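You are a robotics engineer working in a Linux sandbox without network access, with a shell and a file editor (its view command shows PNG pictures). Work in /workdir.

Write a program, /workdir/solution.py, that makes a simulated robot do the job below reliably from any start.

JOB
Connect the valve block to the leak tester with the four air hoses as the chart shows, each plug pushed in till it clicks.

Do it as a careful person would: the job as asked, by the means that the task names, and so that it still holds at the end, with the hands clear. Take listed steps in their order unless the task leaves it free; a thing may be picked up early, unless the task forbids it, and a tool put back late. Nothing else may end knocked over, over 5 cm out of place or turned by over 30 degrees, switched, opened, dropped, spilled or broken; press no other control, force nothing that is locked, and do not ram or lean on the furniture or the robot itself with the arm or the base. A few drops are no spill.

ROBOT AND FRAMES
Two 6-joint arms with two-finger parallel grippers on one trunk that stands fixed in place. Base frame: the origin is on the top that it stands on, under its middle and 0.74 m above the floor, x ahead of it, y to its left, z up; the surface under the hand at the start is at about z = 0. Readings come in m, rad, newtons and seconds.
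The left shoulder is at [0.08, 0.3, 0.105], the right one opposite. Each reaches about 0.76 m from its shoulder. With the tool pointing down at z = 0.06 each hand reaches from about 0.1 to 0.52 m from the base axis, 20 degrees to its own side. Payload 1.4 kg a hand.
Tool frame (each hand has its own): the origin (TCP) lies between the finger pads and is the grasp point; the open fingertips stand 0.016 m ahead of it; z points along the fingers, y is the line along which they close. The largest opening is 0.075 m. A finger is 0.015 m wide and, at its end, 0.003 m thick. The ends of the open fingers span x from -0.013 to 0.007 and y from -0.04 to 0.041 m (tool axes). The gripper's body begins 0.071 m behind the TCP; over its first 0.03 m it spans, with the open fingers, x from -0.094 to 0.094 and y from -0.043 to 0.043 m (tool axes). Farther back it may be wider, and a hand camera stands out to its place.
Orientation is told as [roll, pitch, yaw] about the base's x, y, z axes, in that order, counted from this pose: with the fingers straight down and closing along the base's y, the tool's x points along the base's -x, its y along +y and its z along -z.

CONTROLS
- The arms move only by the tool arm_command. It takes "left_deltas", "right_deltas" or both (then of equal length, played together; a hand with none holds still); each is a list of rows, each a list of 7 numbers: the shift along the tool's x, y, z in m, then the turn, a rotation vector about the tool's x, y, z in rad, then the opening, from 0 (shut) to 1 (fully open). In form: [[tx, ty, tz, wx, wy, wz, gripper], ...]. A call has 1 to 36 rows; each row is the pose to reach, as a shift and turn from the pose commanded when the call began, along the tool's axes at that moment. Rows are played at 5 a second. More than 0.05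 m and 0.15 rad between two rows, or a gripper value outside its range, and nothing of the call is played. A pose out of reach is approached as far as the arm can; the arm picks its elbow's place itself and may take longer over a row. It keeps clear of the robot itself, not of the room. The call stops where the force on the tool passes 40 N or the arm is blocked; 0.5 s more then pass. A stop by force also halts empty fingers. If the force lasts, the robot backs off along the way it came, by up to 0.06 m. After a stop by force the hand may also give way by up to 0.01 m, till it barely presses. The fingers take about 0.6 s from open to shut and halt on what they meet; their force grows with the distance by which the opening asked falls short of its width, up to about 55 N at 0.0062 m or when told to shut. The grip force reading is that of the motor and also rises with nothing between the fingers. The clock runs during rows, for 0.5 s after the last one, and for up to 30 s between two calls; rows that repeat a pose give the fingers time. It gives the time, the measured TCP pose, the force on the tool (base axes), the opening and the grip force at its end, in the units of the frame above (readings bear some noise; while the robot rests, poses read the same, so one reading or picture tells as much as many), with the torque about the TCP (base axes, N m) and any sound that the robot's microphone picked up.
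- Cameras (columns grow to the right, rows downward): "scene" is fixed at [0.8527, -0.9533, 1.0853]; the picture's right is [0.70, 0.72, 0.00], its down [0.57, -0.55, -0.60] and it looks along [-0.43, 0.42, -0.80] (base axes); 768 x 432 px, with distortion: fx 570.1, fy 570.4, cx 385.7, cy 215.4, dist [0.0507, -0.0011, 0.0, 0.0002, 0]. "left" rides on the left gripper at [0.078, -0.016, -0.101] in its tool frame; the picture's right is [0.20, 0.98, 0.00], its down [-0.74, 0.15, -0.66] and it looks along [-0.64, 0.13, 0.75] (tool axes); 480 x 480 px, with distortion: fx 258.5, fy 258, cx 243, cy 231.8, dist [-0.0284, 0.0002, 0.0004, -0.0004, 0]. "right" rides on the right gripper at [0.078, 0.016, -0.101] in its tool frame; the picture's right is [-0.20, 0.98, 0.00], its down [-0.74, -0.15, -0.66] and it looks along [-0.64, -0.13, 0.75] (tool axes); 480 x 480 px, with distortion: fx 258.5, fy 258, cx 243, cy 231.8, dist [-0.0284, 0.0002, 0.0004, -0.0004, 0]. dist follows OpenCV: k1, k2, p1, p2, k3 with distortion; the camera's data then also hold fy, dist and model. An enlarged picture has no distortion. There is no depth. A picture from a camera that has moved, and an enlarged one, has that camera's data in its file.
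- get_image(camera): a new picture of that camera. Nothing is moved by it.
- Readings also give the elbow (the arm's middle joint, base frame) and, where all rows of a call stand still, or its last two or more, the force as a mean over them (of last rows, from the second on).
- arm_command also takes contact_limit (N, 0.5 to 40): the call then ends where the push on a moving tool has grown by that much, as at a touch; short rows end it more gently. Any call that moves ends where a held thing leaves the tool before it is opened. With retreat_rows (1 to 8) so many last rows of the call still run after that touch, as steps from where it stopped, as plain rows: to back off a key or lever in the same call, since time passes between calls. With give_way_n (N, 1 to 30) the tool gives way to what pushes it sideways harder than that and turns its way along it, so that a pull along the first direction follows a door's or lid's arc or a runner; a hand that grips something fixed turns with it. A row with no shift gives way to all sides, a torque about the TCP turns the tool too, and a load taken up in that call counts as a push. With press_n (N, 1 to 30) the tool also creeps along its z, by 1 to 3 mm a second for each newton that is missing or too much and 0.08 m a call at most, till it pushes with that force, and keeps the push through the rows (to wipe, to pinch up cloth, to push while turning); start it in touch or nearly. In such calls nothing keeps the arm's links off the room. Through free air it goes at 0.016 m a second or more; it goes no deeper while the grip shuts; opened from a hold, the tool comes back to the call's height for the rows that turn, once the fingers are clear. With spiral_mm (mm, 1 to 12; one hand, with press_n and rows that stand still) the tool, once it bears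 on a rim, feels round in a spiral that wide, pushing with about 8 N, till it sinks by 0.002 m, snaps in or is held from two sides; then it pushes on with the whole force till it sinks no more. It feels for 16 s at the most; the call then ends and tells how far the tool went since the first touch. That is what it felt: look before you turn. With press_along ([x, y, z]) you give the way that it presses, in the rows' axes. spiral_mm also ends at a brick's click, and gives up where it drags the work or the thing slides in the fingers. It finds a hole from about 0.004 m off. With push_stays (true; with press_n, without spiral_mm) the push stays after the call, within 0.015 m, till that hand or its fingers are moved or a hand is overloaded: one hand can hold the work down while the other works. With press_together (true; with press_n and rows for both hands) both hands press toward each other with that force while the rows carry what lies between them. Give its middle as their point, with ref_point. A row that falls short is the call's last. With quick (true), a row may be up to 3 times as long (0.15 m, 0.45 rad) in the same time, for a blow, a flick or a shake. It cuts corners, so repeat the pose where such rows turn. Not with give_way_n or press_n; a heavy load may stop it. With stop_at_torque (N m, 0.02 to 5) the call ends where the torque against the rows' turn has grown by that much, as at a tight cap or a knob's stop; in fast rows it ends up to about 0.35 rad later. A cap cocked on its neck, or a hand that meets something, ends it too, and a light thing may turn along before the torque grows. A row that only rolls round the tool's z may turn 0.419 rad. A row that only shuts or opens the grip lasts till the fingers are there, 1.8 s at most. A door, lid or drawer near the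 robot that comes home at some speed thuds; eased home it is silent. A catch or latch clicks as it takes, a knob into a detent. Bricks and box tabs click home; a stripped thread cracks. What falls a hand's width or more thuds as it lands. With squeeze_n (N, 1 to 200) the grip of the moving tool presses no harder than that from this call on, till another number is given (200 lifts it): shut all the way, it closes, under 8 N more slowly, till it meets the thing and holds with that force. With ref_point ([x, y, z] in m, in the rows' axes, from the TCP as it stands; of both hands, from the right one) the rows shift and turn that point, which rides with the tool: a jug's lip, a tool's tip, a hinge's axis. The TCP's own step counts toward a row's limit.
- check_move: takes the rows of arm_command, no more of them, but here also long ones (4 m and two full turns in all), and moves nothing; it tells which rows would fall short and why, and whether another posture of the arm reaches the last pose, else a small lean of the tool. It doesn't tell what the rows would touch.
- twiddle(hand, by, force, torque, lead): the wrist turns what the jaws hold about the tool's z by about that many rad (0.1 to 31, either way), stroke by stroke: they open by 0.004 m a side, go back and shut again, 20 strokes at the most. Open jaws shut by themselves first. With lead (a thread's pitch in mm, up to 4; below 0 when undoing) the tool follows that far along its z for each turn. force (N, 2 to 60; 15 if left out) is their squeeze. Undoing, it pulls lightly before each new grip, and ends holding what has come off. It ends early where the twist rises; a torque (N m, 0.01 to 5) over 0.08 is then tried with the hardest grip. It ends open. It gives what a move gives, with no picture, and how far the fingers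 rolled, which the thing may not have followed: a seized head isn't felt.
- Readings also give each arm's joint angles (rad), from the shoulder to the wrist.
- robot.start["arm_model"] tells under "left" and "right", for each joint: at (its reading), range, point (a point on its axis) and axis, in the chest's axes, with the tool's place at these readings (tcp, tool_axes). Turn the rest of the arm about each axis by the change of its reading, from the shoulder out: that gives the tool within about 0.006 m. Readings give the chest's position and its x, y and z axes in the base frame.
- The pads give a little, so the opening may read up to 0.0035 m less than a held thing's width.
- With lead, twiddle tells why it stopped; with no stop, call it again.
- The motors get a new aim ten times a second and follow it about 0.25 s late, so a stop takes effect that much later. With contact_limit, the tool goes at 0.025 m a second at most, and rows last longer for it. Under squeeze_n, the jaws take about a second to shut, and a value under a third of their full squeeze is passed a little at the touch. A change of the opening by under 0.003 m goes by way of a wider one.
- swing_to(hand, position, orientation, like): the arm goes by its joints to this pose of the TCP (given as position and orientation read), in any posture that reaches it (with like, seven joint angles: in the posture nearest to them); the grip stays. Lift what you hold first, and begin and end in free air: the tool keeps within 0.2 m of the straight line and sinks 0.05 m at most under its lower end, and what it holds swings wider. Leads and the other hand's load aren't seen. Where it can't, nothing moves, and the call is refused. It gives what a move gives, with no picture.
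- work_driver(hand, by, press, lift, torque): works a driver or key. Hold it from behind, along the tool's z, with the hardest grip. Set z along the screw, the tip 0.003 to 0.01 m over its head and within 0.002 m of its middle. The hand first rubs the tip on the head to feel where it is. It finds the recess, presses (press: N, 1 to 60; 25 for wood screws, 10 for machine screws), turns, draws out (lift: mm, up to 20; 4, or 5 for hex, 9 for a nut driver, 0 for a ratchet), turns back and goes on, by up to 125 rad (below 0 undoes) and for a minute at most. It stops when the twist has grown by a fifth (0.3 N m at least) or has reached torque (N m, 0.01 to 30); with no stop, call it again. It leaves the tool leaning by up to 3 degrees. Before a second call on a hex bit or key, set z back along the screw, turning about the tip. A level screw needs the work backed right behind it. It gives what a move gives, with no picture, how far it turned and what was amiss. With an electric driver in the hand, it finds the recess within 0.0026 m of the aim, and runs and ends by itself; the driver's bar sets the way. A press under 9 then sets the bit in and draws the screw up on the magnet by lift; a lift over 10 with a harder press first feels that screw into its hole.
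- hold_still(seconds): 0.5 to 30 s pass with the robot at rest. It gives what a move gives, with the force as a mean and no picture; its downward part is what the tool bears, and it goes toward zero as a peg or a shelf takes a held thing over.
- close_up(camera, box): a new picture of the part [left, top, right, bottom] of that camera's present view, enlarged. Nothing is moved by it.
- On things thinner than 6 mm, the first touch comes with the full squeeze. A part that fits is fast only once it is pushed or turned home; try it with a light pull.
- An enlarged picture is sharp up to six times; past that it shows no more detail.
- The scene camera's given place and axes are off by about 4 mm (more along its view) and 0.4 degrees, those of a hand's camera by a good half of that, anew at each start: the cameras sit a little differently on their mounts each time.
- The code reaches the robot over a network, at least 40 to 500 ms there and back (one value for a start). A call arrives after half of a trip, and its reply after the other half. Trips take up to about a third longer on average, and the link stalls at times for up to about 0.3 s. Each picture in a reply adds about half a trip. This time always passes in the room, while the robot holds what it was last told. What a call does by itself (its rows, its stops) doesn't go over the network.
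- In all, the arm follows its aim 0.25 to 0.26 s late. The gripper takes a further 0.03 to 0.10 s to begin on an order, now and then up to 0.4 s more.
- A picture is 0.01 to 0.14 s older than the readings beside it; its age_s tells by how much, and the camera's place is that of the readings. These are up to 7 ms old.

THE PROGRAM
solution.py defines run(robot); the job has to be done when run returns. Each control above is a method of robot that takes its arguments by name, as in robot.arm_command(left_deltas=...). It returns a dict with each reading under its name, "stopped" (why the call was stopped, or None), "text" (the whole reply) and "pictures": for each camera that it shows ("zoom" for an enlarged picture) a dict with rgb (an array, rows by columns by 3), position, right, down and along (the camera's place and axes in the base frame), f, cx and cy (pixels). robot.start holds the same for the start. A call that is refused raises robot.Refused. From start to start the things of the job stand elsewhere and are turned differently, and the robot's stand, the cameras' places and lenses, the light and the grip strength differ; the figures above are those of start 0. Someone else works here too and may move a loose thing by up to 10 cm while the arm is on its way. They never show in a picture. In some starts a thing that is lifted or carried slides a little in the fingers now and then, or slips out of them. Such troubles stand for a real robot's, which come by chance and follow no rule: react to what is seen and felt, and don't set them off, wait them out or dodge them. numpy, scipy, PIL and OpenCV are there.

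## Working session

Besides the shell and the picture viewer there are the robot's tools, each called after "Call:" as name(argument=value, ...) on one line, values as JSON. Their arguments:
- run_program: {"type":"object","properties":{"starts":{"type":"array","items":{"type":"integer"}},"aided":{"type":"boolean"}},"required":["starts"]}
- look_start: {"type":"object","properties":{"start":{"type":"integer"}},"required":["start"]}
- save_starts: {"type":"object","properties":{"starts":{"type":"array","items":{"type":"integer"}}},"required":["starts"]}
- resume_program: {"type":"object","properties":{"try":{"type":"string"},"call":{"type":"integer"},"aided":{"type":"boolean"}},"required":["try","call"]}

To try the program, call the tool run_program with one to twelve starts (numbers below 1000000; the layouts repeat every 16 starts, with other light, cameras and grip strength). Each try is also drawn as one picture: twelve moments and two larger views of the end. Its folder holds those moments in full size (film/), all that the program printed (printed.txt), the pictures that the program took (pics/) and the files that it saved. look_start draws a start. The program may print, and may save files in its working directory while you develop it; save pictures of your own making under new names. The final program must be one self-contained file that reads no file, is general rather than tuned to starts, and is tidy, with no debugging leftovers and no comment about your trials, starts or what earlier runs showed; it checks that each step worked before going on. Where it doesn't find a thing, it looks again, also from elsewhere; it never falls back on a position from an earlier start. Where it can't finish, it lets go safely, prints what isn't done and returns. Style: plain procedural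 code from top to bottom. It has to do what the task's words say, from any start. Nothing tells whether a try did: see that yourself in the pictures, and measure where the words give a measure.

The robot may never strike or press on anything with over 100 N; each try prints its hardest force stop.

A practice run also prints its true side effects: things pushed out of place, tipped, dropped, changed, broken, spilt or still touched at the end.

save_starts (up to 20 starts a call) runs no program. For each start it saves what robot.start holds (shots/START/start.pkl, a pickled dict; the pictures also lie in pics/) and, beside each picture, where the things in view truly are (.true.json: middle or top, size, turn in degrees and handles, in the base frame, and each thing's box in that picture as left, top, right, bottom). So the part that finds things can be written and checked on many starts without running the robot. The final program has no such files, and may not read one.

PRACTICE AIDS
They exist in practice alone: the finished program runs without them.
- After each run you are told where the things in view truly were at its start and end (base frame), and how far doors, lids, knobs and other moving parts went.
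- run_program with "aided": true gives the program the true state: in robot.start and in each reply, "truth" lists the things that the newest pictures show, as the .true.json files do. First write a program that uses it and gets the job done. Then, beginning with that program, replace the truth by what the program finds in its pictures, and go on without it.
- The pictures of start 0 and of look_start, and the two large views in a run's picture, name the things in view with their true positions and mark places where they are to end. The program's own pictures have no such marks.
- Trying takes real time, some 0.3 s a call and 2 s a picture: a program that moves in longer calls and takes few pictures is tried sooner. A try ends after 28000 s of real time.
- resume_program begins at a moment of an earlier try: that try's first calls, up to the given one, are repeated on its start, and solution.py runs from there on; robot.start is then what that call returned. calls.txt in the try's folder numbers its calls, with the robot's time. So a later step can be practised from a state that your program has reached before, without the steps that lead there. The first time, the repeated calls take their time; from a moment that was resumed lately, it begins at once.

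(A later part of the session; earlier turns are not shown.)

Call:
run_program(starts=[202,218,234,250,243,259,275,204,192,203,198,212], aided=true)

```text
start 202: the program ran to its end; ended at 510 s after 514 calls; force stops 0; side effects: none; picture: runs/043_start202/film.png
truly, at the start (base frame, m): blue air hose middle [0.377, -0.304, 0.007]; blue hose plug middle [0.333, -0.606, 0.009], turned -15.0 degrees; blue hose plug middle [0.325, -0.006, 0.008], turned -158.0 degrees; red air hose middle [0.51, -0.355, 0.005]; red hose plug middle [0.464, -0.657, 0.008], turned 173.0 degrees; red hose plug middle [0.542, -0.048, 0.008], turned 179.0 degrees; yellow air hose middle [0.487, -0.433, 0.007]; yellow hose plug middle [0.525, -0.734, 0.008], turned -172.0 degrees; yellow hose plug middle [0.373, -0.16, 0.008], turned 45.0 degrees; green air hose middle [0.44, -0.183, 0.005]; green hose plug middle [0.342, -0.469, 0.008], turned -45.0 degrees; green hose plug middle [0.472, 0.123, 0.008], turned -180.0 degrees; hose chart middle [0.008, -0.667, 0.133], turned 91.0 degrees
truly, at the end (base frame, m): blue air hose middle [0.469, -0.314, 0.024]; blue hose plug middle [0.325, -0.484, 0.045], turned -96.0 degrees; blue hose plug middle [0.325, -0.162, 0.045], turned 90.0 degrees; red air hose middle [0.472, -0.305, 0.025]; red hose plug middle [0.325, -0.438, 0.045], turned 90.0 degrees; red hose plug middle [0.325, -0.254, 0.045], turned -89.0 degrees; yellow air hose middle [0.471, -0.274, 0.021]; yellow hose plug middle [0.325, -0.392, 0.045], turned -92.0 degrees; yellow hose plug middle [0.325, -0.116, 0.045], turned 88.0 degrees; green air hose middle [0.47, -0.287, 0.022]; green hose plug middle [0.325, -0.346, 0.045], turned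 89.0 degrees; green hose plug middle [0.325, -0.208, 0.045], turned -88.0 degrees; hose chart middle [0.008, -0.667, 0.133], turned 91.0 degrees
All four hoses are connected.

start 218: the program ran to its end; ended at 531 s after 525 calls; force stops 0; side effects: none; picture: runs/043_start218/film.png
truly, at the start (base frame, m): blue air hose middle [0.377, -0.304, 0.007]; blue hose plug middle [0.333, -0.606, 0.009], turned -15.0 degrees; blue hose plug middle [0.325, -0.006, 0.008], turned -158.0 degrees; red air hose middle [0.51, -0.355, 0.005]; red hose plug middle [0.464, -0.657, 0.008], turned 173.0 degrees; red hose plug middle [0.542, -0.048, 0.008], turned 179.0 degrees; yellow air hose middle [0.487, -0.433, 0.007]; yellow hose plug middle [0.525, -0.734, 0.008], turned -172.0 degrees; yellow hose plug middle [0.373, -0.16, 0.008], turned 45.0 degrees; green air hose middle [0.44, -0.183, 0.005]; green hose plug middle [0.342, -0.469, 0.008], turned -45.0 degrees; green hose plug middle [0.472, 0.123, 0.008], turned -180.0 degrees; hose chart middle [0.008, -0.667, 0.133], turned 91.0 degrees
truly, at the end (base frame, m): blue air hose middle [0.465, -0.314, 0.022]; blue hose plug middle [0.325, -0.484, 0.045], turned -91.0 degrees; blue hose plug middle [0.325, -0.162, 0.045], turned -91.0 degrees; red air hose middle [0.473, -0.311, 0.031]; red hose plug middle [0.325, -0.438, 0.045], turned 90.0 degrees; red hose plug middle [0.325, -0.254, 0.045], turned -88.0 degrees; yellow air hose middle [0.473, -0.26, 0.024]; yellow hose plug middle [0.325, -0.392, 0.045], turned 91.0 degrees; yellow hose plug middle [0.325, -0.116, 0.045], turned 92.0 degrees; green air hose middle [0.474, -0.274, 0.033]; green hose plug middle [0.325, -0.346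, 0.045], turned 90.0 degrees; green hose plug middle [0.325, -0.208, 0.045], turned -91.0 degrees; hose chart middle [0.008, -0.667, 0.133], turned 91.0 degrees
All four hoses are connected.

start 234: the program ran to its end; ended at 592 s after 481 calls; force stops 0; side effects: none; picture: runs/043_start234/film.png
truly, at the start (base frame, m): blue air hose middle [0.377, -0.304, 0.007]; blue hose plug middle [0.333, -0.606, 0.009], turned -15.0 degrees; blue hose plug middle [0.325, -0.006, 0.008], turned -158.0 degrees; red air hose middle [0.51, -0.355, 0.005]; red hose plug middle [0.464, -0.657, 0.008], turned 173.0 degrees; red hose plug middle [0.542, -0.048, 0.008], turned 179.0 degrees; yellow air hose middle [0.487, -0.433, 0.007]; yellow hose plug middle [0.525, -0.734, 0.008], turned -172.0 degrees; yellow hose plug middle [0.373, -0.16, 0.008], turned 45.0 degrees; green air hose middle [0.44, -0.183, 0.005]; green hose plug middle [0.342, -0.469, 0.008], turned -45.0 degrees; green hose plug middle [0.472, 0.123, 0.008], turned -180.0 degrees; hose chart middle [0.008, -0.667, 0.133], turned 91.0 degrees
truly, at the end (base frame, m): blue air hose middle [0.447, -0.231, 0.006]; blue hose plug middle [0.449, -0.534, 0.008], turned 173.0 degrees; blue hose plug middle [0.358, 0.061, 0.008], turned 37.0 degrees; red air hose middle [0.474, -0.343, 0.026]; red hose plug middle [0.325, -0.438, 0.045], turned 89.0 degrees; red hose plug middle [0.325, -0.254, 0.045], turned -56.0 degrees; yellow air hose middle [0.466, -0.274, 0.019]; yellow hose plug middle [0.325, -0.392, 0.045], turned -101.0 degrees; yellow hose plug middle [0.325, -0.116, 0.045], turned -91.0 degrees; green air hose middle [0.47, -0.269, 0.007]; green hose plug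 middle [0.463, -0.567, 0.008], turned 159.0 degrees; green hose plug middle [0.395, 0.028, 0.008], turned 17.0 degrees; hose chart middle [0.008, -0.667, 0.133], turned 91.0 degrees
Not done: the green hose is not fast in port 2 of the tester.
Not done: the blue hose is not fast in port 3 of the tester.
Not done: the blue hose is not fast in port FILL of the valve.
Not done: the green hose is not fast in port LIFT of the valve.

start 250: the program ran to its end; ended at 685 s after 402 calls; force stops 0; side effects: none; picture: runs/043_start250/film.png
truly, at the start (base frame, m): blue air hose middle [0.377, -0.304, 0.007]; blue hose plug middle [0.333, -0.606, 0.009], turned -15.0 degrees; red air hose middle [0.51, -0.355, 0.005]; red hose plug middle [0.464, -0.657, 0.008], turned 173.0 degrees; red hose plug middle [0.542, -0.048, 0.008], turned 179.0 degrees; yellow air hose middle [0.487, -0.433, 0.007]; yellow hose plug middle [0.525, -0.734, 0.008], turned -172.0 degrees; yellow hose plug middle [0.373, -0.16, 0.008], turned 45.0 degrees; green air hose middle [0.44, -0.183, 0.005]; green hose plug middle [0.342, -0.469, 0.008], turned -45.0 degrees; green hose plug middle [0.472, 0.123, 0.008], turned -180.0 degrees; hose chart middle [0.008, -0.667, 0.133], turned 91.0 degrees
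truly, at the end (base frame, m): blue air hose middle [0.416, -0.293, 0.005]; blue hose plug middle [0.391, -0.595, 0.008], turned 166.0 degrees; blue hose plug middle [0.381, 0.013, 0.008], turned -14.0 degrees; red air hose middle [0.455, -0.36, 0.033]; red hose plug middle [0.606, -0.249, 0.008], turned -33.0 degrees; red hose plug middle [0.326, -0.255, 0.045], turned -93.0 degrees; yellow air hose middle [0.509, -0.38, 0.014]; yellow hose plug middle [0.325, -0.392, 0.045], turned -96.0 degrees; yellow hose plug middle [0.388, -0.318, 0.01], turned -88.0 degrees; green air hose middle [0.42, -0.227, 0.006]; green hose plug middle [0.432, -0.537, 0.008], turned 161.0 degrees; green hose plug middle [0.433, 0.08, 0.008], turned -14.0 degrees; hose chart middle [0.008, -0.667, 0.133], turned 91.0 degrees
Not done: the green hose is not fast in port 2 of the tester.
Not done: the blue hose is not fast in port 3 of the tester.
Not done: the yellow hose is not fast in port 4 of the tester.
Not done: the blue hose is not fast in port FILL of the valve.
Not done: the red hose is not fast in port VENT of the valve.
Not done: the green hose is not fast in port LIFT of the valve.

start 243: the program ran to its end; ended at 492 s after 523 calls; force stops 0; side effects: none; picture: runs/043_start243/film.png
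truly, at the start (base frame, m): blue air hose middle [0.338, -0.187, 0.004]; blue hose plug middle [0.345, -0.497, 0.008], turned -175.0 degrees; blue hose plug middle [0.332, 0.123, 0.008], turned -173.0 degrees; red air hose middle [0.446, -0.253, 0.005]; red hose plug middle [0.431, -0.561, 0.008], turned -18.0 degrees; red hose plug middle [0.439, 0.056, 0.008], turned -172.0 degrees; yellow air hose middle [0.438, -0.323, 0.007]; yellow hose plug middle [0.48, -0.629, 0.008], turned 6.0 degrees; yellow hose plug middle [0.376, -0.02, 0.008], turned -165.0 degrees; green air hose middle [0.493, -0.167, 0.004]; green hose plug middle [0.504, -0.477, 0.008], turned -174.0 degrees; green hose plug middle [0.481, 0.143, 0.008], turned -172.0 degrees; hose chart middle [0.06, -0.682, 0.133], turned 99.0 degrees
truly, at the end (base frame, m): blue air hose middle [0.466, -0.316, 0.021]; blue hose plug middle [0.325, -0.484, 0.045], turned -91.0 degrees; blue hose plug middle [0.325, -0.162, 0.045], turned 91.0 degrees; red air hose middle [0.471, -0.308, 0.024]; red hose plug middle [0.325, -0.438, 0.045], turned -95.0 degrees; red hose plug middle [0.325, -0.254, 0.045], turned -92.0 degrees; yellow air hose middle [0.471, -0.277, 0.022]; yellow hose plug middle [0.325, -0.392, 0.045], turned -93.0 degrees; yellow hose plug middle [0.325, -0.116, 0.045], turned -89.0 degrees; green air hose middle [0.481, -0.3, 0.026]; green hose plug middle [0.325, -0.346, 0.045], turned -94.0 degrees; green hose plug middle [0.325, -0.208, 0.045], turned -85.0 degrees; hose chart middle [0.06, -0.682, 0.133], turned 99.0 degrees
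All four hoses are connected.

start 259: the program ran to its end; ended at 451 s after 455 calls; force stops 0; side effects: none; picture: runs/043_start259/film.png
truly, at the start (base frame, m): blue air hose middle [0.338, -0.187, 0.004]; blue hose plug middle [0.345, -0.497, 0.008], turned -175.0 degrees; blue hose plug middle [0.332, 0.123, 0.008], turned -173.0 degrees; red air hose middle [0.446, -0.253, 0.005]; red hose plug middle [0.431, -0.561, 0.008], turned -18.0 degrees; red hose plug middle [0.439, 0.056, 0.008], turned -172.0 degrees; yellow air hose middle [0.438, -0.323, 0.007]; yellow hose plug middle [0.48, -0.629, 0.008], turned 6.0 degrees; yellow hose plug middle [0.376, -0.02, 0.008], turned -165.0 degrees; green air hose middle [0.493, -0.167, 0.004]; green hose plug middle [0.504, -0.477, 0.008], turned -174.0 degrees; green hose plug middle [0.481, 0.143, 0.008], turned -172.0 degrees; hose chart middle [0.06, -0.682, 0.133], turned 99.0 degrees
truly, at the end (base frame, m): blue air hose middle [0.467, -0.319, 0.02]; blue hose plug middle [0.325, -0.484, 0.045], turned -90.0 degrees; blue hose plug middle [0.325, -0.162, 0.045], turned 90.0 degrees; red air hose middle [0.472, -0.312, 0.024]; red hose plug middle [0.325, -0.438, 0.045], turned -91.0 degrees; red hose plug middle [0.325, -0.254, 0.045], turned -90.0 degrees; yellow air hose middle [0.469, -0.277, 0.02]; yellow hose plug middle [0.325, -0.392, 0.045], turned -91.0 degrees; yellow hose plug middle [0.325, -0.116, 0.045], turned -90.0 degrees; green air hose middle [0.481, -0.298, 0.024]; green hose plug middle [0.325, -0.346, 0.045], turned -95.0 degrees; green hose plug middle [0.325, -0.208, 0.045], turned -12.0 degrees; hose chart middle [0.06, -0.682, 0.133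], turned 99.0 degrees
All four hoses are connected.

start 275: the program ran to its end; ended at 556 s after 467 calls; force stops 0; side effects: none; picture: runs/043_start275/film.png
truly, at the start (base frame, m): blue air hose middle [0.338, -0.187, 0.004]; blue hose plug middle [0.345, -0.497, 0.008], turned -175.0 degrees; blue hose plug middle [0.332, 0.123, 0.008], turned -173.0 degrees; red air hose middle [0.446, -0.253, 0.005]; red hose plug middle [0.431, -0.561, 0.008], turned -18.0 degrees; red hose plug middle [0.439, 0.056, 0.008], turned -172.0 degrees; yellow air hose middle [0.438, -0.323, 0.007]; yellow hose plug middle [0.48, -0.629, 0.008], turned 6.0 degrees; yellow hose plug middle [0.376, -0.02, 0.008], turned -165.0 degrees; green air hose middle [0.493, -0.167, 0.004]; green hose plug middle [0.504, -0.477, 0.008], turned -174.0 degrees; green hose plug middle [0.481, 0.143, 0.008], turned -172.0 degrees; hose chart middle [0.06, -0.682, 0.133], turned 99.0 degrees
truly, at the end (base frame, m): blue air hose middle [0.454, -0.309, 0.02]; blue hose plug middle [0.325, -0.484, 0.045], turned -90.0 degrees; blue hose plug middle [0.325, -0.162, 0.045], turned 93.0 degrees; red air hose middle [0.45, -0.285, 0.025]; red hose plug middle [0.325, -0.438, 0.045], turned -92.0 degrees; red hose plug middle [0.325, -0.254, 0.045], turned 91.0 degrees; yellow air hose middle [0.458, -0.293, 0.025]; yellow hose plug middle [0.325, -0.392, 0.045], turned -91.0 degrees; yellow hose plug middle [0.325, -0.116, 0.045], turned -89.0 degrees; green air hose middle [0.482, -0.288, 0.023]; green hose plug middle [0.325, -0.346, 0.045], turned -93.0 degrees; green hose plug middle [0.325, -0.208, 0.045], turned -89.0 degrees; hose chart middle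 [0.06, -0.682, 0.133], turned 99.0 degrees
All four hoses are connected.

start 204: the program ran to its end; ended at 584 s after 450 calls; force stops 0; side effects: none; picture: runs/043_start204/film.png
truly, at the start (base frame, m): blue air hose middle [0.408, -0.361, 0.004]; blue hose plug middle [0.448, -0.662, 0.008], turned -178.0 degrees; blue hose plug middle [0.356, -0.06, 0.008], turned -174.0 degrees; red air hose middle [0.485, -0.367, 0.005]; red hose plug middle [0.484, -0.676, 0.008], turned -176.0 degrees; red hose plug middle [0.509, -0.059, 0.008], turned 87.0 degrees; yellow air hose middle [0.418, -0.288, 0.005]; yellow hose plug middle [0.389, -0.593, 0.008], turned -34.0 degrees; yellow hose plug middle [0.405, 0.016, 0.008], turned -154.0 degrees; green air hose middle [0.487, -0.172, 0.004]; green hose plug middle [0.527, -0.474, 0.008], turned -175.0 degrees; green hose plug middle [0.441, 0.129, 0.008], turned -175.0 degrees; hose chart middle [0.08, -0.63, 0.133], turned 94.0 degrees
truly, at the end (base frame, m): blue air hose middle [0.466, -0.31, 0.02]; blue hose plug middle [0.325, -0.484, 0.045], turned -90.0 degrees; blue hose plug middle [0.325, -0.162, 0.045], turned 92.0 degrees; red air hose middle [0.473, -0.334, 0.024]; red hose plug middle [0.325, -0.438, 0.045], turned -91.0 degrees; red hose plug middle [0.325, -0.254, 0.045], turned -90.0 degrees; yellow air hose middle [0.473, -0.273, 0.023]; yellow hose plug middle [0.325, -0.392, 0.045], turned 90.0 degrees; yellow hose plug middle [0.325, -0.116, 0.045], turned 88.0 degrees; green air hose middle [0.476, -0.287, 0.025]; green hose plug middle [0.325, -0.346, 0.045], turned -91.0 degrees; green hose plug middle [0.325, -0.208, 0.045], turned 81.0 degrees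; hose chart middle [0.08, -0.63, 0.133], turned 94.0 degrees
All four hoses are connected.

start 192: the program ran to its end; ended at 671 s after 493 calls; force stops 0; side effects: none; picture: runs/043_start192/film.png
truly, at the start (base frame, m): blue air hose middle [0.467, -0.223, 0.004]; blue hose plug middle [0.424, -0.528, 0.008], turned 178.0 degrees; blue hose plug middle [0.462, 0.086, 0.008], turned -157.0 degrees; red air hose middle [0.433, -0.186, 0.005]; red hose plug middle [0.512, -0.483, 0.008], turned 41.0 degrees; red hose plug middle [0.392, 0.119, 0.008], turned -171.0 degrees; yellow air hose middle [0.335, -0.406, 0.004]; yellow hose plug middle [0.319, -0.715, 0.008], turned -179.0 degrees; yellow hose plug middle [0.35, -0.096, 0.008], turned -180.0 degrees; green air hose middle [0.529, -0.272, 0.004]; green hose plug middle [0.52, -0.582, 0.008], turned -165.0 degrees; green hose plug middle [0.535, 0.038, 0.008], turned -164.0 degrees; hose chart middle [0.072, -0.74, 0.133], turned 83.0 degrees
truly, at the end (base frame, m): blue air hose middle [0.469, -0.321, 0.021]; blue hose plug middle [0.325, -0.484, 0.045], turned -89.0 degrees; blue hose plug middle [0.325, -0.162, 0.045], turned 90.0 degrees; red air hose middle [0.478, -0.327, 0.024]; red hose plug middle [0.325, -0.438, 0.045], turned -90.0 degrees; red hose plug middle [0.325, -0.254, 0.045], turned -89.0 degrees; yellow air hose middle [0.469, -0.284, 0.021]; yellow hose plug middle [0.325, -0.392, 0.045], turned 90.0 degrees; yellow hose plug middle [0.325, -0.116, 0.045], turned 89.0 degrees; green air hose middle [0.48, -0.283, 0.025]; green hose plug middle [0.325, -0.346, 0.045], turned -93.0 degrees; green hose plug middle [0.325, -0.208, 0.045],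 turned 85.0 degrees
All four hoses are connected.

start 203: the program ran to its end; ended at 470 s after 433 calls; force stops 0; side effects: none; picture: runs/043_start203/film.png
truly, at the start (base frame, m): blue air hose middle [0.411, -0.335, 0.005]; blue hose plug middle [0.332, -0.632, 0.008], turned 72.0 degrees; blue hose plug middle [0.474, -0.032, 0.008], turned 172.0 degrees; red air hose middle [0.504, -0.195, 0.004]; red hose plug middle [0.437, -0.495, 0.008], turned -166.0 degrees; red hose plug middle [0.582, 0.102, 0.008], turned -175.0 degrees; yellow air hose middle [0.365, -0.447, 0.004]; yellow hose plug middle [0.36, -0.757, 0.008], turned -180.0 degrees; yellow hose plug middle [0.37, -0.136, 0.008], turned -172.0 degrees; green air hose middle [0.53, -0.273, 0.005]; green hose plug middle [0.484, -0.578, 0.008], turned -175.0 degrees; green hose plug middle [0.521, 0.035, 0.008], turned 67.0 degrees
truly, at the end (base frame, m): blue air hose middle [0.469, -0.321, 0.022]; blue hose plug middle [0.325, -0.484, 0.045], turned -91.0 degrees; blue hose plug middle [0.325, -0.162, 0.045], turned 90.0 degrees; red air hose middle [0.48, -0.333, 0.025]; red hose plug middle [0.325, -0.438, 0.045], turned -91.0 degrees; red hose plug middle [0.325, -0.254, 0.045], turned -90.0 degrees; yellow air hose middle [0.463, -0.294, 0.022]; yellow hose plug middle [0.325, -0.392, 0.045], turned 89.0 degrees; yellow hose plug middle [0.325, -0.116, 0.045], turned 89.0 degrees; green air hose middle [0.482, -0.286, 0.025]; green hose plug middle [0.325, -0.346, 0.045], turned -94.0 degrees; green hose plug middle [0.325, -0.208, 0.045], turned -91.0 degrees
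All four hoses are connected.

start 198: the program ran to its end; ended at 834 s after 590 calls; force stops 0; side effects: none; picture: runs/043_start198/film.png
truly, at the start (base frame, m): blue air hose middle [0.461, -0.236, 0.004]; blue hose plug middle [0.441, -0.546, 0.008], turned -180.0 degrees; blue hose plug middle [0.482, 0.073, 0.008], turned -177.0 degrees; red air hose middle [0.566, -0.395, 0.004]; red hose plug middle [0.555, -0.705, 0.008], turned 179.0 degrees; red hose plug middle [0.58, -0.086, 0.008], turned 180.0 degrees; yellow air hose middle [0.383, -0.409, 0.008]; yellow hose plug middle [0.414, -0.717, 0.008], turned -172.0 degrees; yellow hose plug middle [0.374, -0.098, 0.008], turned 1.0 degrees; green air hose middle [0.395, -0.388, 0.004]; green hose plug middle [0.335, -0.691, 0.008], turned 175.0 degrees; green hose plug middle [0.434, -0.08, 0.008], turned -169.0 degrees
truly, at the end (base frame, m): blue air hose middle [0.462, -0.329, 0.022]; blue hose plug middle [0.325, -0.484, 0.045], turned -92.0 degrees; blue hose plug middle [0.325, -0.162, 0.045], turned 90.0 degrees; red air hose middle [0.462, -0.287, 0.03]; red hose plug middle [0.325, -0.438, 0.045], turned -89.0 degrees; red hose plug middle [0.325, -0.254, 0.045], turned -89.0 degrees; yellow air hose middle [0.471, -0.232, 0.025]; yellow hose plug middle [0.325, -0.392, 0.045], turned 90.0 degrees; yellow hose plug middle [0.325, -0.116, 0.045], turned 91.0 degrees; green air hose middle [0.423, -0.213, 0.031]; green hose plug middle [0.325, -0.346, 0.045], turned -91.0 degrees; green hose plug middle [0.38, -0.005, 0.011], turned -12.0 degrees; hose chart middle [0.041, -0.696, 0.133], turned 96.0 degrees
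Not done: the green hose is not fast in port 2 of the tester.

start 212: the program ran to its end; ended at 578 s after 460 calls; force stops 0; side effects: none; picture: runs/043_start212/film.png
truly, at the start (base frame, m): blue air hose middle [0.419, -0.246, 0.004]; blue hose plug middle [0.448, -0.554, 0.008], turned -171.0 degrees; blue hose plug middle [0.39, 0.063, 0.008], turned -169.0 degrees; red air hose middle [0.575, -0.341, 0.004]; red hose plug middle [0.58, -0.652, 0.008], turned -178.0 degrees; red hose plug middle [0.572, -0.032, 0.008], turned -177.0 degrees; yellow air hose middle [0.352, -0.441, 0.004]; yellow hose plug middle [0.345, -0.75, 0.008], turned -177.0 degrees; yellow hose plug middle [0.357, -0.13, 0.008], turned -178.0 degrees; green air hose middle [0.481, -0.391, 0.004]; green hose plug middle [0.457, -0.7, 0.008], turned 180.0 degrees; green hose plug middle [0.504, -0.082, 0.008], turned -179.0 degrees; hose chart middle [0.084, -0.735, 0.133], turned 93.0 degrees
truly, at the end (base frame, m): blue air hose middle [0.469, -0.321, 0.021]; blue hose plug middle [0.325, -0.484, 0.045], turned -87.0 degrees; blue hose plug middle [0.325, -0.162, 0.045], turned 90.0 degrees; red air hose middle [0.476, -0.326, 0.024]; red hose plug middle [0.325, -0.438, 0.045], turned -92.0 degrees; red hose plug middle [0.325, -0.254, 0.045], turned -88.0 degrees; yellow air hose middle [0.469, -0.282, 0.023]; yellow hose plug middle [0.325, -0.392, 0.045], turned 89.0 degrees; yellow hose plug middle [0.325, -0.116, 0.045], turned 90.0 degrees; green air hose middle [0.483, -0.28, 0.024]; green hose plug middle [0.325, -0.346, 0.045], turned -90.0 degrees; green hose plug middle [0.326, -0.208, 0.045], turned -91.0 degrees
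All four hoses are connected.
```

```bash
cd /workdir/dev; cat st.sh; ./st.sh 043_start234 043_start250 043_start198 | cut -c1-260
```

```text
#!/bin/bash
# one line a step
python3 - "$@" <<'P'
import sys,re
for run in sys.argv[1:]:
    print('==',run); cur=None; n=0; DASH=[0]
    for l in open('/workdir/runs/%s/log.txt'%run):
        l=l.rstrip().replace("'","")
        if l.startswith('clearing'): print('   {'+l+'}')
        if l.startswith('plan_step'):
            m=re.match(r'plan_step \(\(\((\w+), (\d), (\w+)\), ([\w ]+)\), (\w+), cost (\S+) op \S+ \w+ \[(\S+), (\S+)\] (\S+) deg (\S+) b(\S+), R\(h,p,r\)=\[(\S+), (\S+), (\S+)\], (.*)',l)
            if not m: print("-",end="") if not DASH[0] else None; DASH[0]=1; continue
            g=m.groups(); n+=1; DASH[0]=0; lay=re.findall(r'-?[\d.]+',g[14].replace('->',''))
            cur=['%2d %s%d %s %s %s c%s (%.0f,%.0f,%s) b%s [%.0f %.0f %.0f]>%s'%(n,g[0][0],int(g[1])+1,g[2][0],g[3].split()[-1],g[4][0],g[5],float(g[6]),float(g[7]),g[8],g[10][2:],float(g[11]),float(g[12]),float(g[13]),','.join('%.0f'%float(x) for k,x in enumerate(lay) if k!=2))]
        elif l.startswith('do_step'): print(' '.join(cur),'OK' if 'True' in l else 'FAIL',l.split()[2],l.split()[4][4:])
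        elif cur is not None:
            if l.startswith('  sight None'): cur.append('nosight')
            elif l.startswith('  grip_on_bench'): cur.append('g' if 'True' in l else 'g!'+l.split()[2])
            elif l.startswith('  gripped_plug None'): cur.append('noplug')
            elif l.startswith('  sight_port False'): cur.append('nolabel')
            elif l.startswith(' line_up False'): cur.append('L!')
            elif l.startswith(' push_home'): cur.append('P' if 'True' in l else 'P!')
            elif l.startswith('    travel False'): cur.append('travel!')
            elif l.startswith('!!') and not re.fullmatch(r'!! +\[(heard: snap, )?stops so far: \d+, the hardest at \d+ N\]',l): cur.append('{'+l[5:45]+'}')
            elif l.startswith('Traceback'): print('CRASH')
P
== 043_start234
   {clearing for (red,)}
 1 v4 g plug r c1.27 (338,-482,241) b00 [232 20 10]>415,-549,240,20,0 g OK t=48 =34
 2 t1 r plug l c1.52 (534,-65,82) b00 [82 -30 20]>265,15,140,-30,0 g OK t=74 =52
 3 t1 r in r c0.79 (259,6,129) b00 [144 3 -0]>5 g P OK t=118 =94
 4 v3 y in r c2.46 (523,-651,281) b00 [256 3 -20]>-12 g g!0.0001 FAIL t=149 =121
 5 v3 y plug r c1.80 (545,-654,286) b00 [107 -35 20]>354,-670,40,-35,18 g OK t=180 =144
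 6 v3 y in r c0.10 (391,-678,244) b00 [239 3 -5]>-12 g P OK t=226 =191
 7 t4 y hose r c0.21 (414,-195,146) b14 [146 -0 10]>374,-37,140,-14,18 g OK t=256 =214
   {clearing for (red,)}
 8 v1 b plug r c0.00 (390,-476,281) b00 [101 0 0]>430,-542,60,0,0 g OK t=283 =235
 9 v2 r haul r c3.32 (596,-230,-10) b02 [189 -35 10]>425,-482,182,-15,0 g OK t=310 =253
10 v2 r haul r c0.76 (579,-394,-14) b04 [165 -30 0]>428,-493,165,-30,0 g!0.0012 FAIL t=328 =267
11 v2 r haul r c0.97 (598,-388,-13) b02 [166 -30 -5]>432,-506,169,-30,0 g OK t=356 =286
12 v2 r haul r c0.77 (592,-379,-15) b02 [165 -30 0]>430,-498,165,-30,0 g OK t=381 =303
13 v2 r haul r c0.98 (598,-389,-13) b02 [167 -30 -5]>432,-506,170,-30,0 g OK t=409 =322
14 v2 r haul r c0.79 (553,-477,-18) b08 [161 -30 0]>432,-506,161,-30,0 g OK t=435 =339
15 v2 r plug r c2.37 (584,-586,326) b00 [136 -35 20]>413,-598,80,-35,0 nosight FAIL t=451 =353
16 v2 r hose r c0.53 (519,-543,-38) b08 [142 -25 0]>427,-517,80,-25,0 g OK t=478 =372
17 v2 r in r c0.01 (421,-590,249) b00 [249 3 0]>-12 g P OK t=520 =415
18 t4 y in r c1.84 (401,-115,131) b00 [131 3 10]>25 g P OK t=563 =457
19 v4 g hose r c0.13 (412,-318,-66) b14 [113 0 0]>480,-447,60,0,18 g OK t=590 =476
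== 043_start250
   {clearing for (red,)}
 1 v4 g plug r c1.43 (347,-487,244) b00 [234 20 10]>423,-557,240,20,0 g OK t=65 =37
 2 t1 r plug l c1.87 (543,-75,81) b00 [91 -30 20]>274,22,140,-30,0 g OK t=102 =59
 3 t1 r in r c0.05 (278,8,133) b00 [138 3 0]>5 g P OK t=161 =100
 4 v3 y plug r c1.48 (525,-684,279) b00 [99 -35 15]>361,-678,40,-35,18 g!0.0047 FAIL t=189 =118
 5 v3 y plug r c1.54 (529,-684,281) b00 [101 -35 15]>361,-678,40,-35,18 g OK t=229 =141
 6 v3 y in r c0.17 (420,-680,241) b00 [247 3 -5]>-12 g P OK t=290 =185
 7 v2 r haul r c1.04 (613,-422,-19) b02 [160 -35 0]>440,-514,160,-30,0 g!0.0015 FAIL t=313 =199
 8 v2 r haul r c8.39 (606,-261,-25) b02 [175 -25 10]>433,-490,170,-15,0 g OK t=347 =217
 9 v2 r haul r c0.36 (559,-361,-31) b12 [148 -20 0]>424,-462,148,-15,0 g OK t=378 =234
10 v2 r haul r c0.91 (609,-359,-26) b02 [163 -30 0]>437,-503,163,-30,0 g OK t=412 =251
11 v2 r haul r c0.70 (600,-320,-19) b02 [161 -25 5]>432,-487,158,-15,0 g OK t=446 =269
12 v2 r plug r c0.28 (492,-324,331) b00 [152 -5 0]>340,-626,80,-5,0 nosight FAIL t=462 =279
13 v2 r haul r c0.61 (589,-305,12) b04 [192 -25 5]>428,-475,190,-15,0 g!0.0023 FAIL t=485 =292
14 v2 r haul r c0.98 (582,-285,2) b04 [192 -25 10]>426,-467,188,-15,0 g OK t=519 =310
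15 v2 r haul r c0.79 (597,-400,-23) b04 [157 -30 0]>438,-507,157,-30,0 g OK t=551 =327
16 v2 r haul r c0.76 (601,-392,-20) b02 [160 -30 0]>438,-508,160,-30,0 g OK t=584 =345
17 v2 r haul r c0.77 (608,-381,-17) b02 [162 -30 -0]>439,-509,162,-30,-0 g OK t=616 =362
18 v2 r haul r c0.76 (602,-364,-19) b02 [161 -30 0]>436,-499,161,-30,0 g OK t=648 =379
19 v2 r haul r c2.10 (611,-335,-11) b02 [188 -30 0]>436,-499,188,-15,0 g OK t=681 =397
== 043_start198
 1 t1 r hose r c0.30 (579,-214,87) b12 [87 5 10]>385,-27,140,-24,18 g OK t=65 =35
 2 v2 r in r c0.11 (518,-481,266) b00 [271 3 -5]>-12 g P OK t=116 =74
 3 t1 r in r c1.15 (363,40,124) b00 [119 3 15]>7 g P OK t=170 =116
   {clearing for (blue,)}
 4 t4 y plug l c0.60 (372,-107,92) b00 [92 -25 -5]>373,25,80,-25,0 g OK t=205 =140
 5 v1 b in r c0.08 (437,-547,266) b00 [261 3 0]>-10 g P OK t=263 =187
 6 t3 b in l c0.59 (476,27,96) b00 [86 3 15]>-37 g P OK t=330 =242
 7 t4 y in l c0.08 (375,23,84) b00 [84 3 5]>-29 g P OK t=393 =292
 8 v3 y in r c0.05 (400,-640,251) b00 [246 3 0]>-12 g P OK t=446 =333
 9 v4 g in r c0.46 (331,-692,255) b00 [240 3 0]>-10 g P OK t=502 =376
10 t2 g hose r c0.20 (425,-218,89) b12 [270 -10 0]>365,-12,320,-10,-18 g OK t=537 =396
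11 t2 g hose l c0.06 (426,-38,-127) b08 [232 0 -5]>356,12,160,0,-18 g!0.002 FAIL t=566 =416
12 t2 g hose l c0.35 (444,-72,-105) b06 [245 0 -10]>337,16,160,0,0 g OK t=606 =442
13 t2 g in r c2.14 (322,13,235) b00 [261 3 -20]>12 nosight FAIL t=626 =454
14 t2 g plug l c0.66 (376,-27,18) b00 [29 -15 5]>290,52,120,-15,18 g OK t=661 =476
15 t2 g in r c3.01 (440,-36,-6) b00 [329 3 -15]>12 FAIL t=684 =490
16 t2 g plug l c1.48 (438,-45,-2) b00 [28 5 5]>295,51,120,5,0 g OK t=724 =517
17 t2 g plug l c0.64 (410,-23,13) b00 [23 0 0]>295,51,120,0,0 g OK t=760 =540
18 t2 g plug l c0.62 (399,-14,14) b00 [25 -5 0]>294,52,120,-5,0 g OK t=795 =563
19 t2 g plug l c0.36 (382,-12,18) b00 [29 -10 0]>291,51,120,-10,18 g OK t=830 =585
```

```bash
cd /workdir/dev; cat top.py; python3 top.py 043_start250 1 3 4 6 7 9 10 12 13 15 16 19
```

```text
from lib import *
import re
run=sys.argv[1]; which=[int(a) for a in sys.argv[2:]]
S=[]; pics=[]
for l in open('../runs/%s/log.txt'%run):
    m=re.match(r'\s+#(\d+) pic (\S+_sz?) ',l)
    if m: pics.append(m.group(2))
    if l.startswith('plan_step (('): S.append((pics[-3:],l))
    if l.startswith('final'): S.append((pics[-3:],''))
ims=[]
X,Y=np.meshgrid(np.arange(0.27,0.72,0.0018),np.arange(-0.78,0.25,0.0018),indexing='ij'); G=np.stack([X,Y,0*X+0.005],-1)
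for n,(names,l) in enumerate(S,1):
    if which and n not in which: continue
    im=None
    for nm in names:
        d=load('../runs/%s/%s'%(run,nm)); p=dict(d['pic']); p['position']=p['position']+d['shift']; uv=project(p,G); v=sample(p['rgb'],uv); m=in_view(p,uv)
        if im is None: im=v
        im[m]=v[m]
    im=(255*(im[:,:,::-1]/np.percentile(im,97)).clip(0,1)**0.8).astype(np.uint8).copy()
    px=lambda x,y:(int((y/1000+0.78)/0.0018),int((x/1000-0.27)/0.0018))
    m=re.search(r"\(\('(\w+)', (\d), '(\w+)'\), '([\w ]+)'\), '(\w+)'.*?\[(\S+), (\S+)\] ",l)
    if m:
        a=px(float(m.group(6)),float(m.group(7))); cv2.circle(im,a,10,(255,0,255),1)
        t=re.search(r'-> \[(\S+), (\S+),',l)
        if t: cv2.arrowedLine(im,a,px(float(t.group(1)),float(t.group(2))),(255,0,255),1,tipLength=0.05)
        cv2.putText(im,'%d %s%d %s %s %s'%(n,m.group(1)[0],int(m.group(2))+1,m.group(3),m.group(4),m.group(5)),(4,244),0,0.5,(255,255,255),1)
    ims.append(im)
while len(ims)%3: ims.append(0*ims[0])
cv2.imwrite('../view/a.png',np.vstack([np.hstack(ims[k:k+3]) for k in range(0,len(ims),3)]))
```

View /workdir/view/a.png

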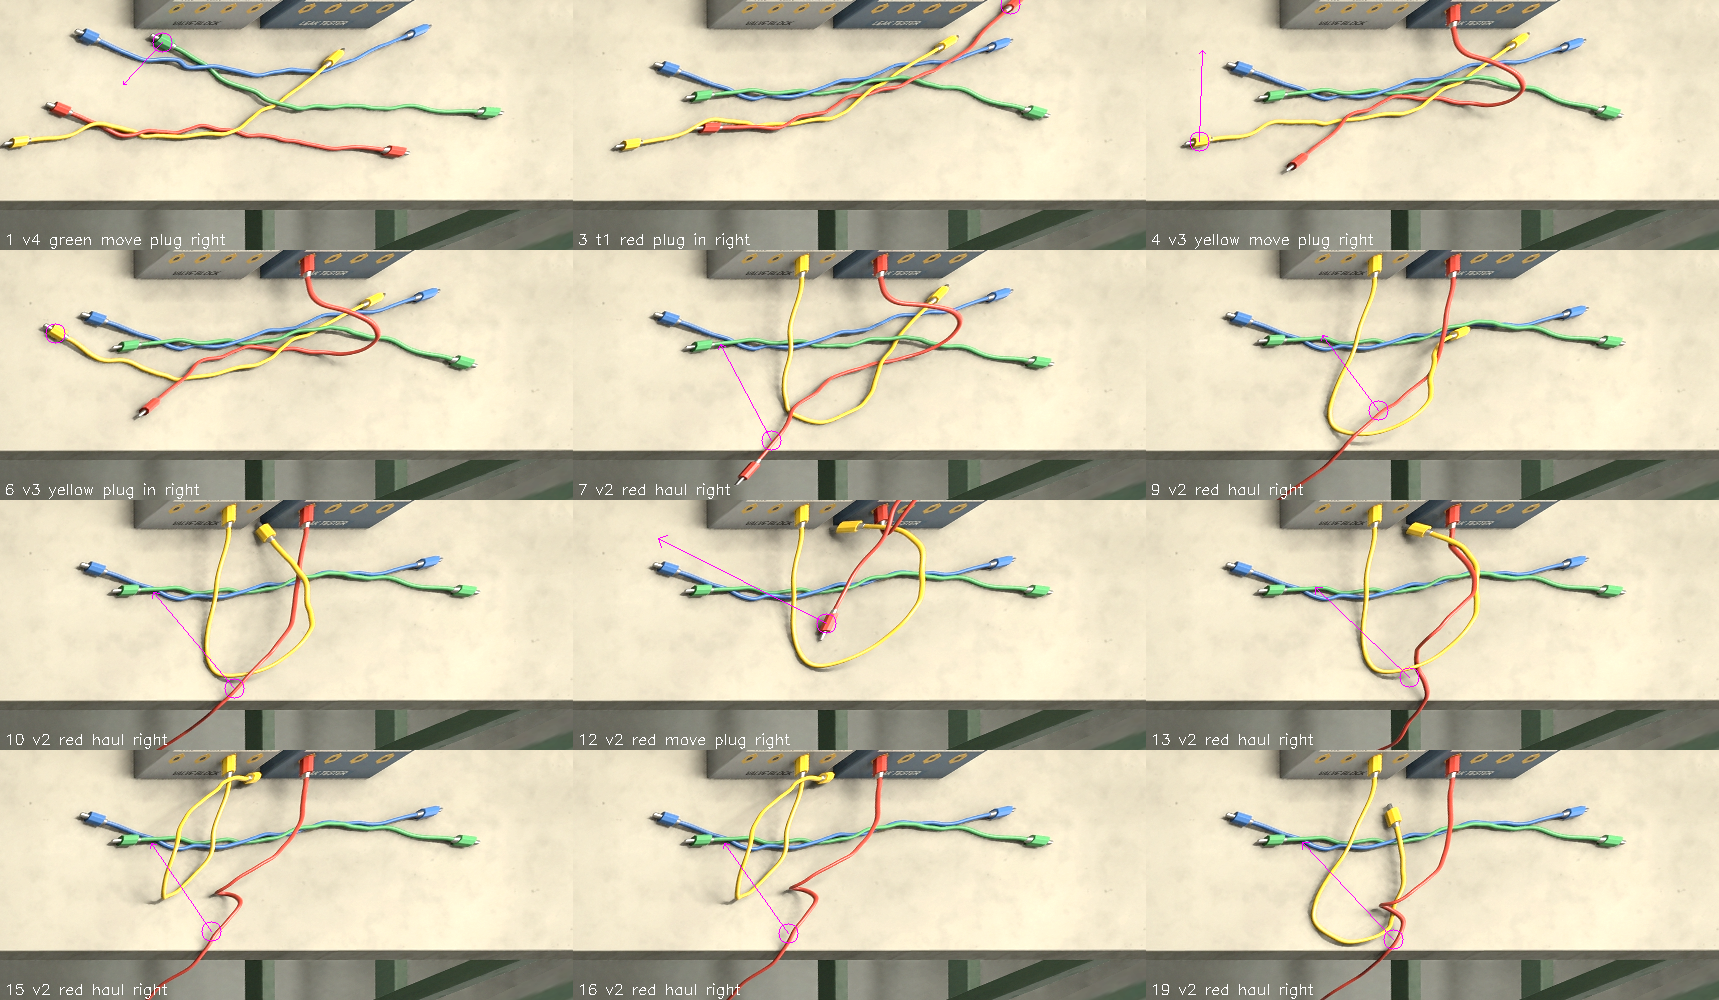

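```bash
cd /workdir/dev; grep "^survey" ../runs/043_start250/log.txt | head -7 | cut -c1-260; grep "^survey" ../runs/043_start234/log.txt | head -7 | cut -c1-260; python3 top.py 043_start234 3 4 5 6 7 8 9 10 12 13 14 15 
```

```text
survey scene r(467,-673,249,0.93) r(543,-74,81,0.82) y(376,-185,133,0.85) y(526,-748,276,0.83) g(346,-486,244,0.94) g(473,93,86,0.78) b(336,-622,247,0.92) b(328,-34,113,0.86) r<y y<rg g<b b<y
survey scene r(467,-673,249,0.93) r(543,-74,81,0.82) y(378,-185,133,0.87) y(521,-749,276,0.82) g(443,-556,268,0.86) g(471,45,84,0.80) b(386,-610,245,0.94) b(353,-33,109,0.86) r<y y<rg g<b b<yg
survey scene r(278,7,133,0.84) r(501,-533,272,0.80) y(350,-113,119,0.85) y(530,-677,279,0.84) g(473,48,71,0.86) g(443,-548,278,0.83) b(394,-609,253,0.92) b(352,-19,107,0.87) r<y y<rg g<rb b<ryg
survey scene r(559,-509,309,0.86) y(347,-117,124,0.87) y(525,-683,279,0.83) g(473,48,71,0.86) g(442,-548,276,0.84) b(394,-609,253,0.92) b(352,-19,107,0.85) r<y y<rg g<rb b<ryg
survey scene r(559,-508,311,0.86) y(346,-116,126,0.87) y(528,-683,281,0.83) g(473,48,71,0.86) g(443,-548,278,0.85) b(394,-609,253,0.92) b(352,-19,107,0.85) r<y y<rg g<rb b<ryg
survey scene r(550,-512,311,0.85) y(419,-679,241,0.95) y(361,-114,115,0.87) g(473,48,71,0.85) g(442,-547,278,0.82) b(394,-609,253,0.92) b(352,-19,107,0.86) r<y y<rg g<rb b<rg
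survey scene r(666,-465,319,0.88) y(352,-127,137,0.80) g(442,-548,276,0.84) g(473,53,79,0.82) b(394,-610,253,0.92) b(352,-20,105,0.85) r<y y<rg g<ryb b<ryg
survey scene r(461,-668,249,0.97) r(533,-64,83,0.90) y(521,-743,279,0.91) y(366,-175,133,0.91) g(338,-481,241,0.97) g(462,104,86,0.87) b(329,-618,249,0.96) b(317,-24,113,0.89) r<y y<r g<b b<y
survey scene r(461,-668,249,0.97) r(533,-64,82,0.90) y(367,-176,133,0.92) y(518,-744,279,0.91) g(430,-550,264,0.93) g(461,59,86,0.88) b(380,-604,245,0.96) b(340,-21,111,0.90) r<y y<rg g<b b<yg
survey scene r(259,5,129,0.88) r(468,-554,268,0.88) y(513,-655,281,0.92) y(313,-90,119,0.87) g(466,74,62,0.94) g(421,-513,285,0.93) b(401,-582,268,0.93) b(338,22,96,0.87) r<y y<rg g<rb b<ryg
survey scene r(475,-546,274,0.84) y(522,-650,281,0.92) y(307,-86,124,0.87) g(466,75,62,0.94) g(421,-513,285,0.93) b(401,-581,268,0.93) b(338,23,96,0.87) r<y y<r g<rb b<yg
survey scene r(487,-552,274,0.85) y(545,-653,286,0.94) y(314,-91,122,0.88) g(466,76,64,0.94) g(421,-513,285,0.93) b(401,-581,268,0.93) b(338,23,96,0.87) r<y y<r g<rb b<yg
survey scene r(515,-539,306,0.95) y(391,-678,244,0.96) y(327,-101,117,0.87) g(466,76,64,0.94) g(418,-514,283,0.93) b(401,-581,268,0.93) b(338,23,94,0.87) r<y y<r g<rb b<yg
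survey scene r(648,-448,337,0.93) y(316,-99,131,0.87) g(418,-513,283,0.93) g(465,81,68,0.93) b(401,-581,268,0.93) b(338,23,94,0.87) r<y y<r g<ryb b<yg
```

View /workdir/view/a.png

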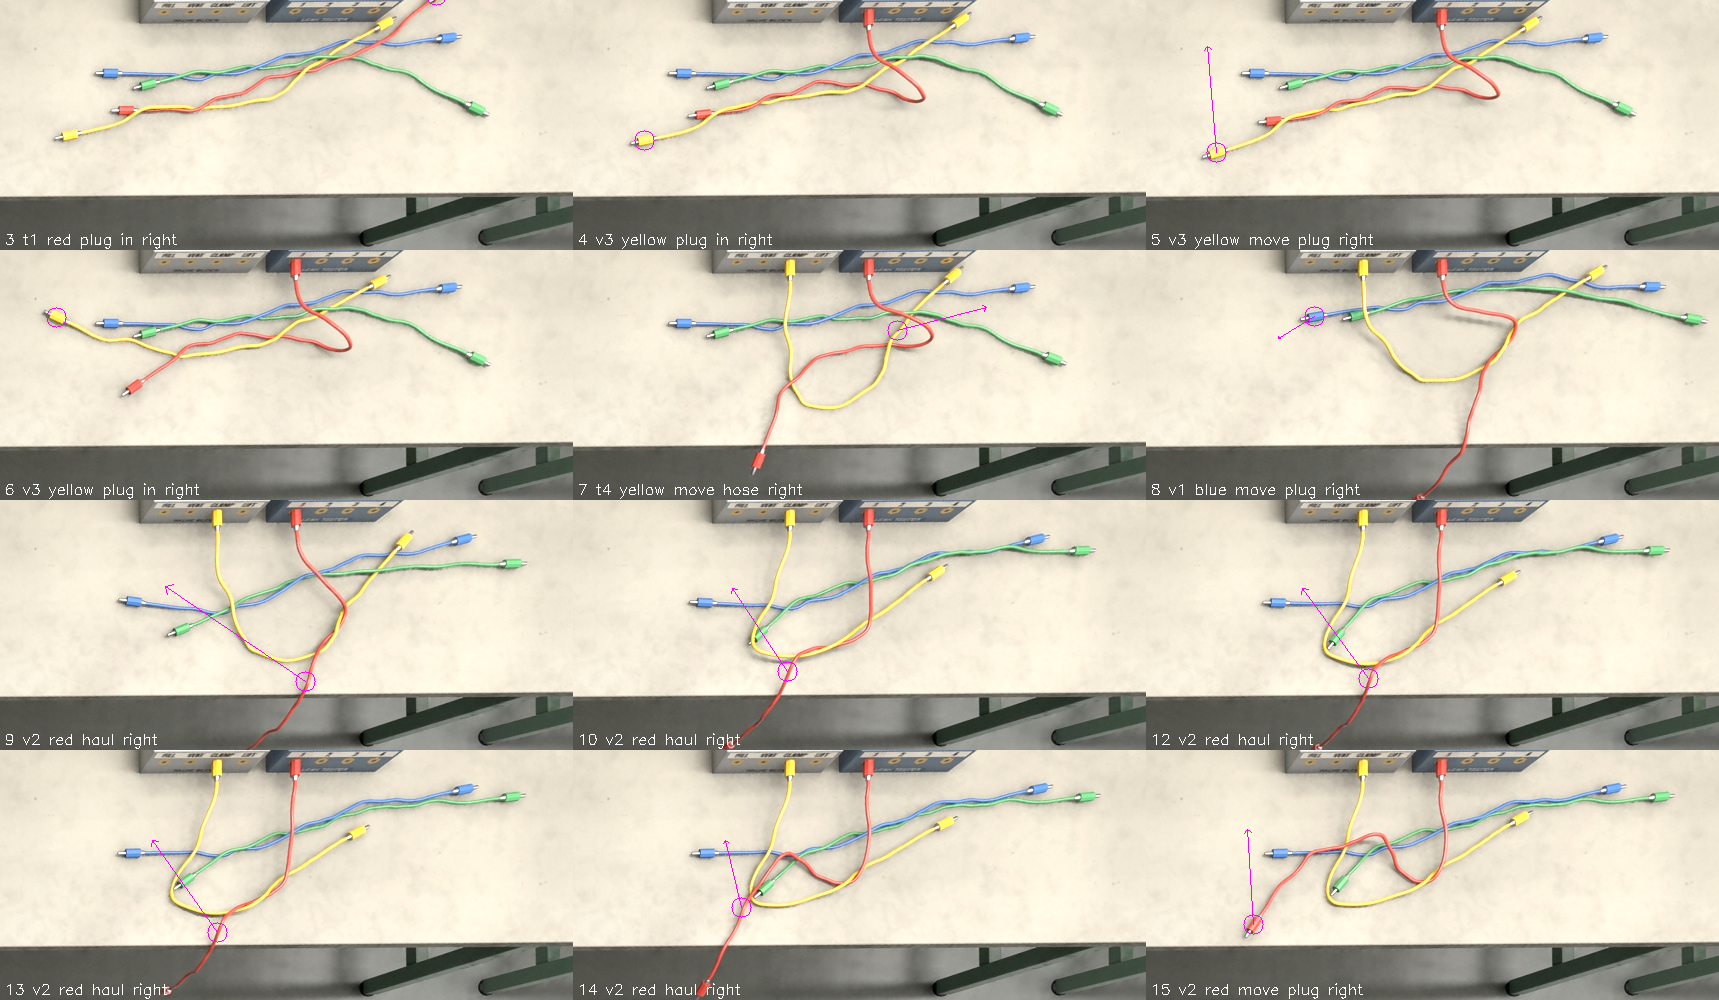

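```bash
cd /workdir/dev; ls old; for d in ../runs/0[34]*; do r=$(basename $d); [ -f $d/log.txt ] && ./st.sh $r 2>/dev/null | grep "haul" | sed "s/^/$r /" ; done | cut -c1-130 | tail -80; for f in old/*/p5_plan.py; do echo $f $(grep -A14 "def plan_hauling" $f | md5sum); done
```

```text
c11
c12
c13
c14
c15
c16
c17
c7
c8
c9
dbg.py
p0_labels.py
p1_geom.py
p2_motion.py
p3_vision.py
p4_scene.py
p5_plan.py
p6_job.py
plug.py
030_start81  7 t4 y haul r c0.95 (602,-218,4) b02 [184 -30 10]>465,-98,238,-30,0 g OK t=314 =251
030_start92  4 t1 r haul r c1.04 (603,-349,15) b02 [186 -30 -5]>468,-229,263,-30,0 g {heard: thud, thud]} OK t=231 =148
032_start92  1 t1 r haul r c1.09 (604,-353,12) b02 [183 -30 -5]>468,-198,260,-30,0 g {heard: thud, thud]} OK t=229 =20
033_start92  1 t1 r haul r c1.09 (604,-353,12) b02 [183 -30 -5]>468,-198,260,-30,0 g {heard: thud, thud]} OK t=231 =20
034_start92  1 t1 r haul r c1.09 (604,-353,12) b02 [183 -30 -5]>448,-72,291,-30,-15 g OK t=235 =21
039_start164  5 v2 r haul r c1.11 (597,-410,-40) b02 [140 -35 5]>437,-633,45,-15,15 g OK t=706 =220
042_start186  4 v2 r haul r c0.81 (616,-328,-19) b02 [161 -30 5]>442,-483,158,-30,0 g OK t=166 =140
042_start186 13 v4 g haul r c0.24 (470,-214,0) b14 [180 -15 5]>401,-299,179,-15,0 g!0.0014 FAIL t=598 =554
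043_start234  9 v2 r haul r c3.32 (596,-230,-10) b02 [189 -35 10]>425,-482,182,-15,0 g OK t=310 =253
043_start234 10 v2 r haul r c0.76 (579,-394,-14) b04 [165 -30 0]>428,-493,165,-30,0 g!0.0012 FAIL t=328 =267
043_start234 11 v2 r haul r c0.97 (598,-388,-13) b02 [166 -30 -5]>432,-506,169,-30,0 g OK t=356 =286
043_start234 12 v2 r haul r c0.77 (592,-379,-15) b02 [165 -30 0]>430,-498,165,-30,0 g OK t=381 =303
043_start234 13 v2 r haul r c0.98 (598,-389,-13) b02 [167 -30 -5]>432,-506,170,-30,0 g OK t=409 =322
043_start234 14 v2 r haul r c0.79 (553,-477,-18) b08 [161 -30 0]>432,-506,161,-30,0 g OK t=435 =339
043_start250  7 v2 r haul r c1.04 (613,-422,-19) b02 [160 -35 0]>440,-514,160,-30,0 g!0.0015 FAIL t=313 =199
043_start250  8 v2 r haul r c8.39 (606,-261,-25) b02 [175 -25 10]>433,-490,170,-15,0 g OK t=347 =217
043_start250  9 v2 r haul r c0.36 (559,-361,-31) b12 [148 -20 0]>424,-462,148,-15,0 g OK t=378 =234
043_start250 10 v2 r haul r c0.91 (609,-359,-26) b02 [163 -30 0]>437,-503,163,-30,0 g OK t=412 =251
043_start250 11 v2 r haul r c0.70 (600,-320,-19) b02 [161 -25 5]>432,-487,158,-15,0 g OK t=446 =269
043_start250 13 v2 r haul r c0.61 (589,-305,12) b04 [192 -25 5]>428,-475,190,-15,0 g!0.0023 FAIL t=485 =292
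043_start250 14 v2 r haul r c0.98 (582,-285,2) b04 [192 -25 10]>426,-467,188,-15,0 g OK t=519 =310
043_start250 15 v2 r haul r c0.79 (597,-400,-23) b04 [157 -30 0]>438,-507,157,-30,0 g OK t=551 =327
043_start250 16 v2 r haul r c0.76 (601,-392,-20) b02 [160 -30 0]>438,-508,160,-30,0 g OK t=584 =345
043_start250 17 v2 r haul r c0.77 (608,-381,-17) b02 [162 -30 -0]>439,-509,162,-30,-0 g OK t=616 =362
043_start250 18 v2 r haul r c0.76 (602,-364,-19) b02 [161 -30 0]>436,-499,161,-30,0 g OK t=648 =379
043_start250 19 v2 r haul r c2.10 (611,-335,-11) b02 [188 -30 0]>436,-499,188,-15,0 g OK t=681 =397
old/c11/p5_plan.py f8e43311c4b192a94381e66416d82164 -
old/c12/p5_plan.py b98207d9db45042f5f17b7a2b9fa9bfd -
old/c13/p5_plan.py cdea71a47b6748b983a34167d862a2c2 -
old/c14/p5_plan.py cdea71a47b6748b983a34167d862a2c2 -
old/c15/p5_plan.py cdea71a47b6748b983a34167d862a2c2 -
old/c16/p5_plan.py cdea71a47b6748b983a34167d862a2c2 -
old/c17/p5_plan.py cdea71a47b6748b983a34167d862a2c2 -
old/c7/p5_plan.py d41d8cd98f00b204e9800998ecf8427e -
old/c8/p5_plan.py d41d8cd98f00b204e9800998ecf8427e -
old/c9/p5_plan.py f8e43311c4b192a94381e66416d82164 -
```

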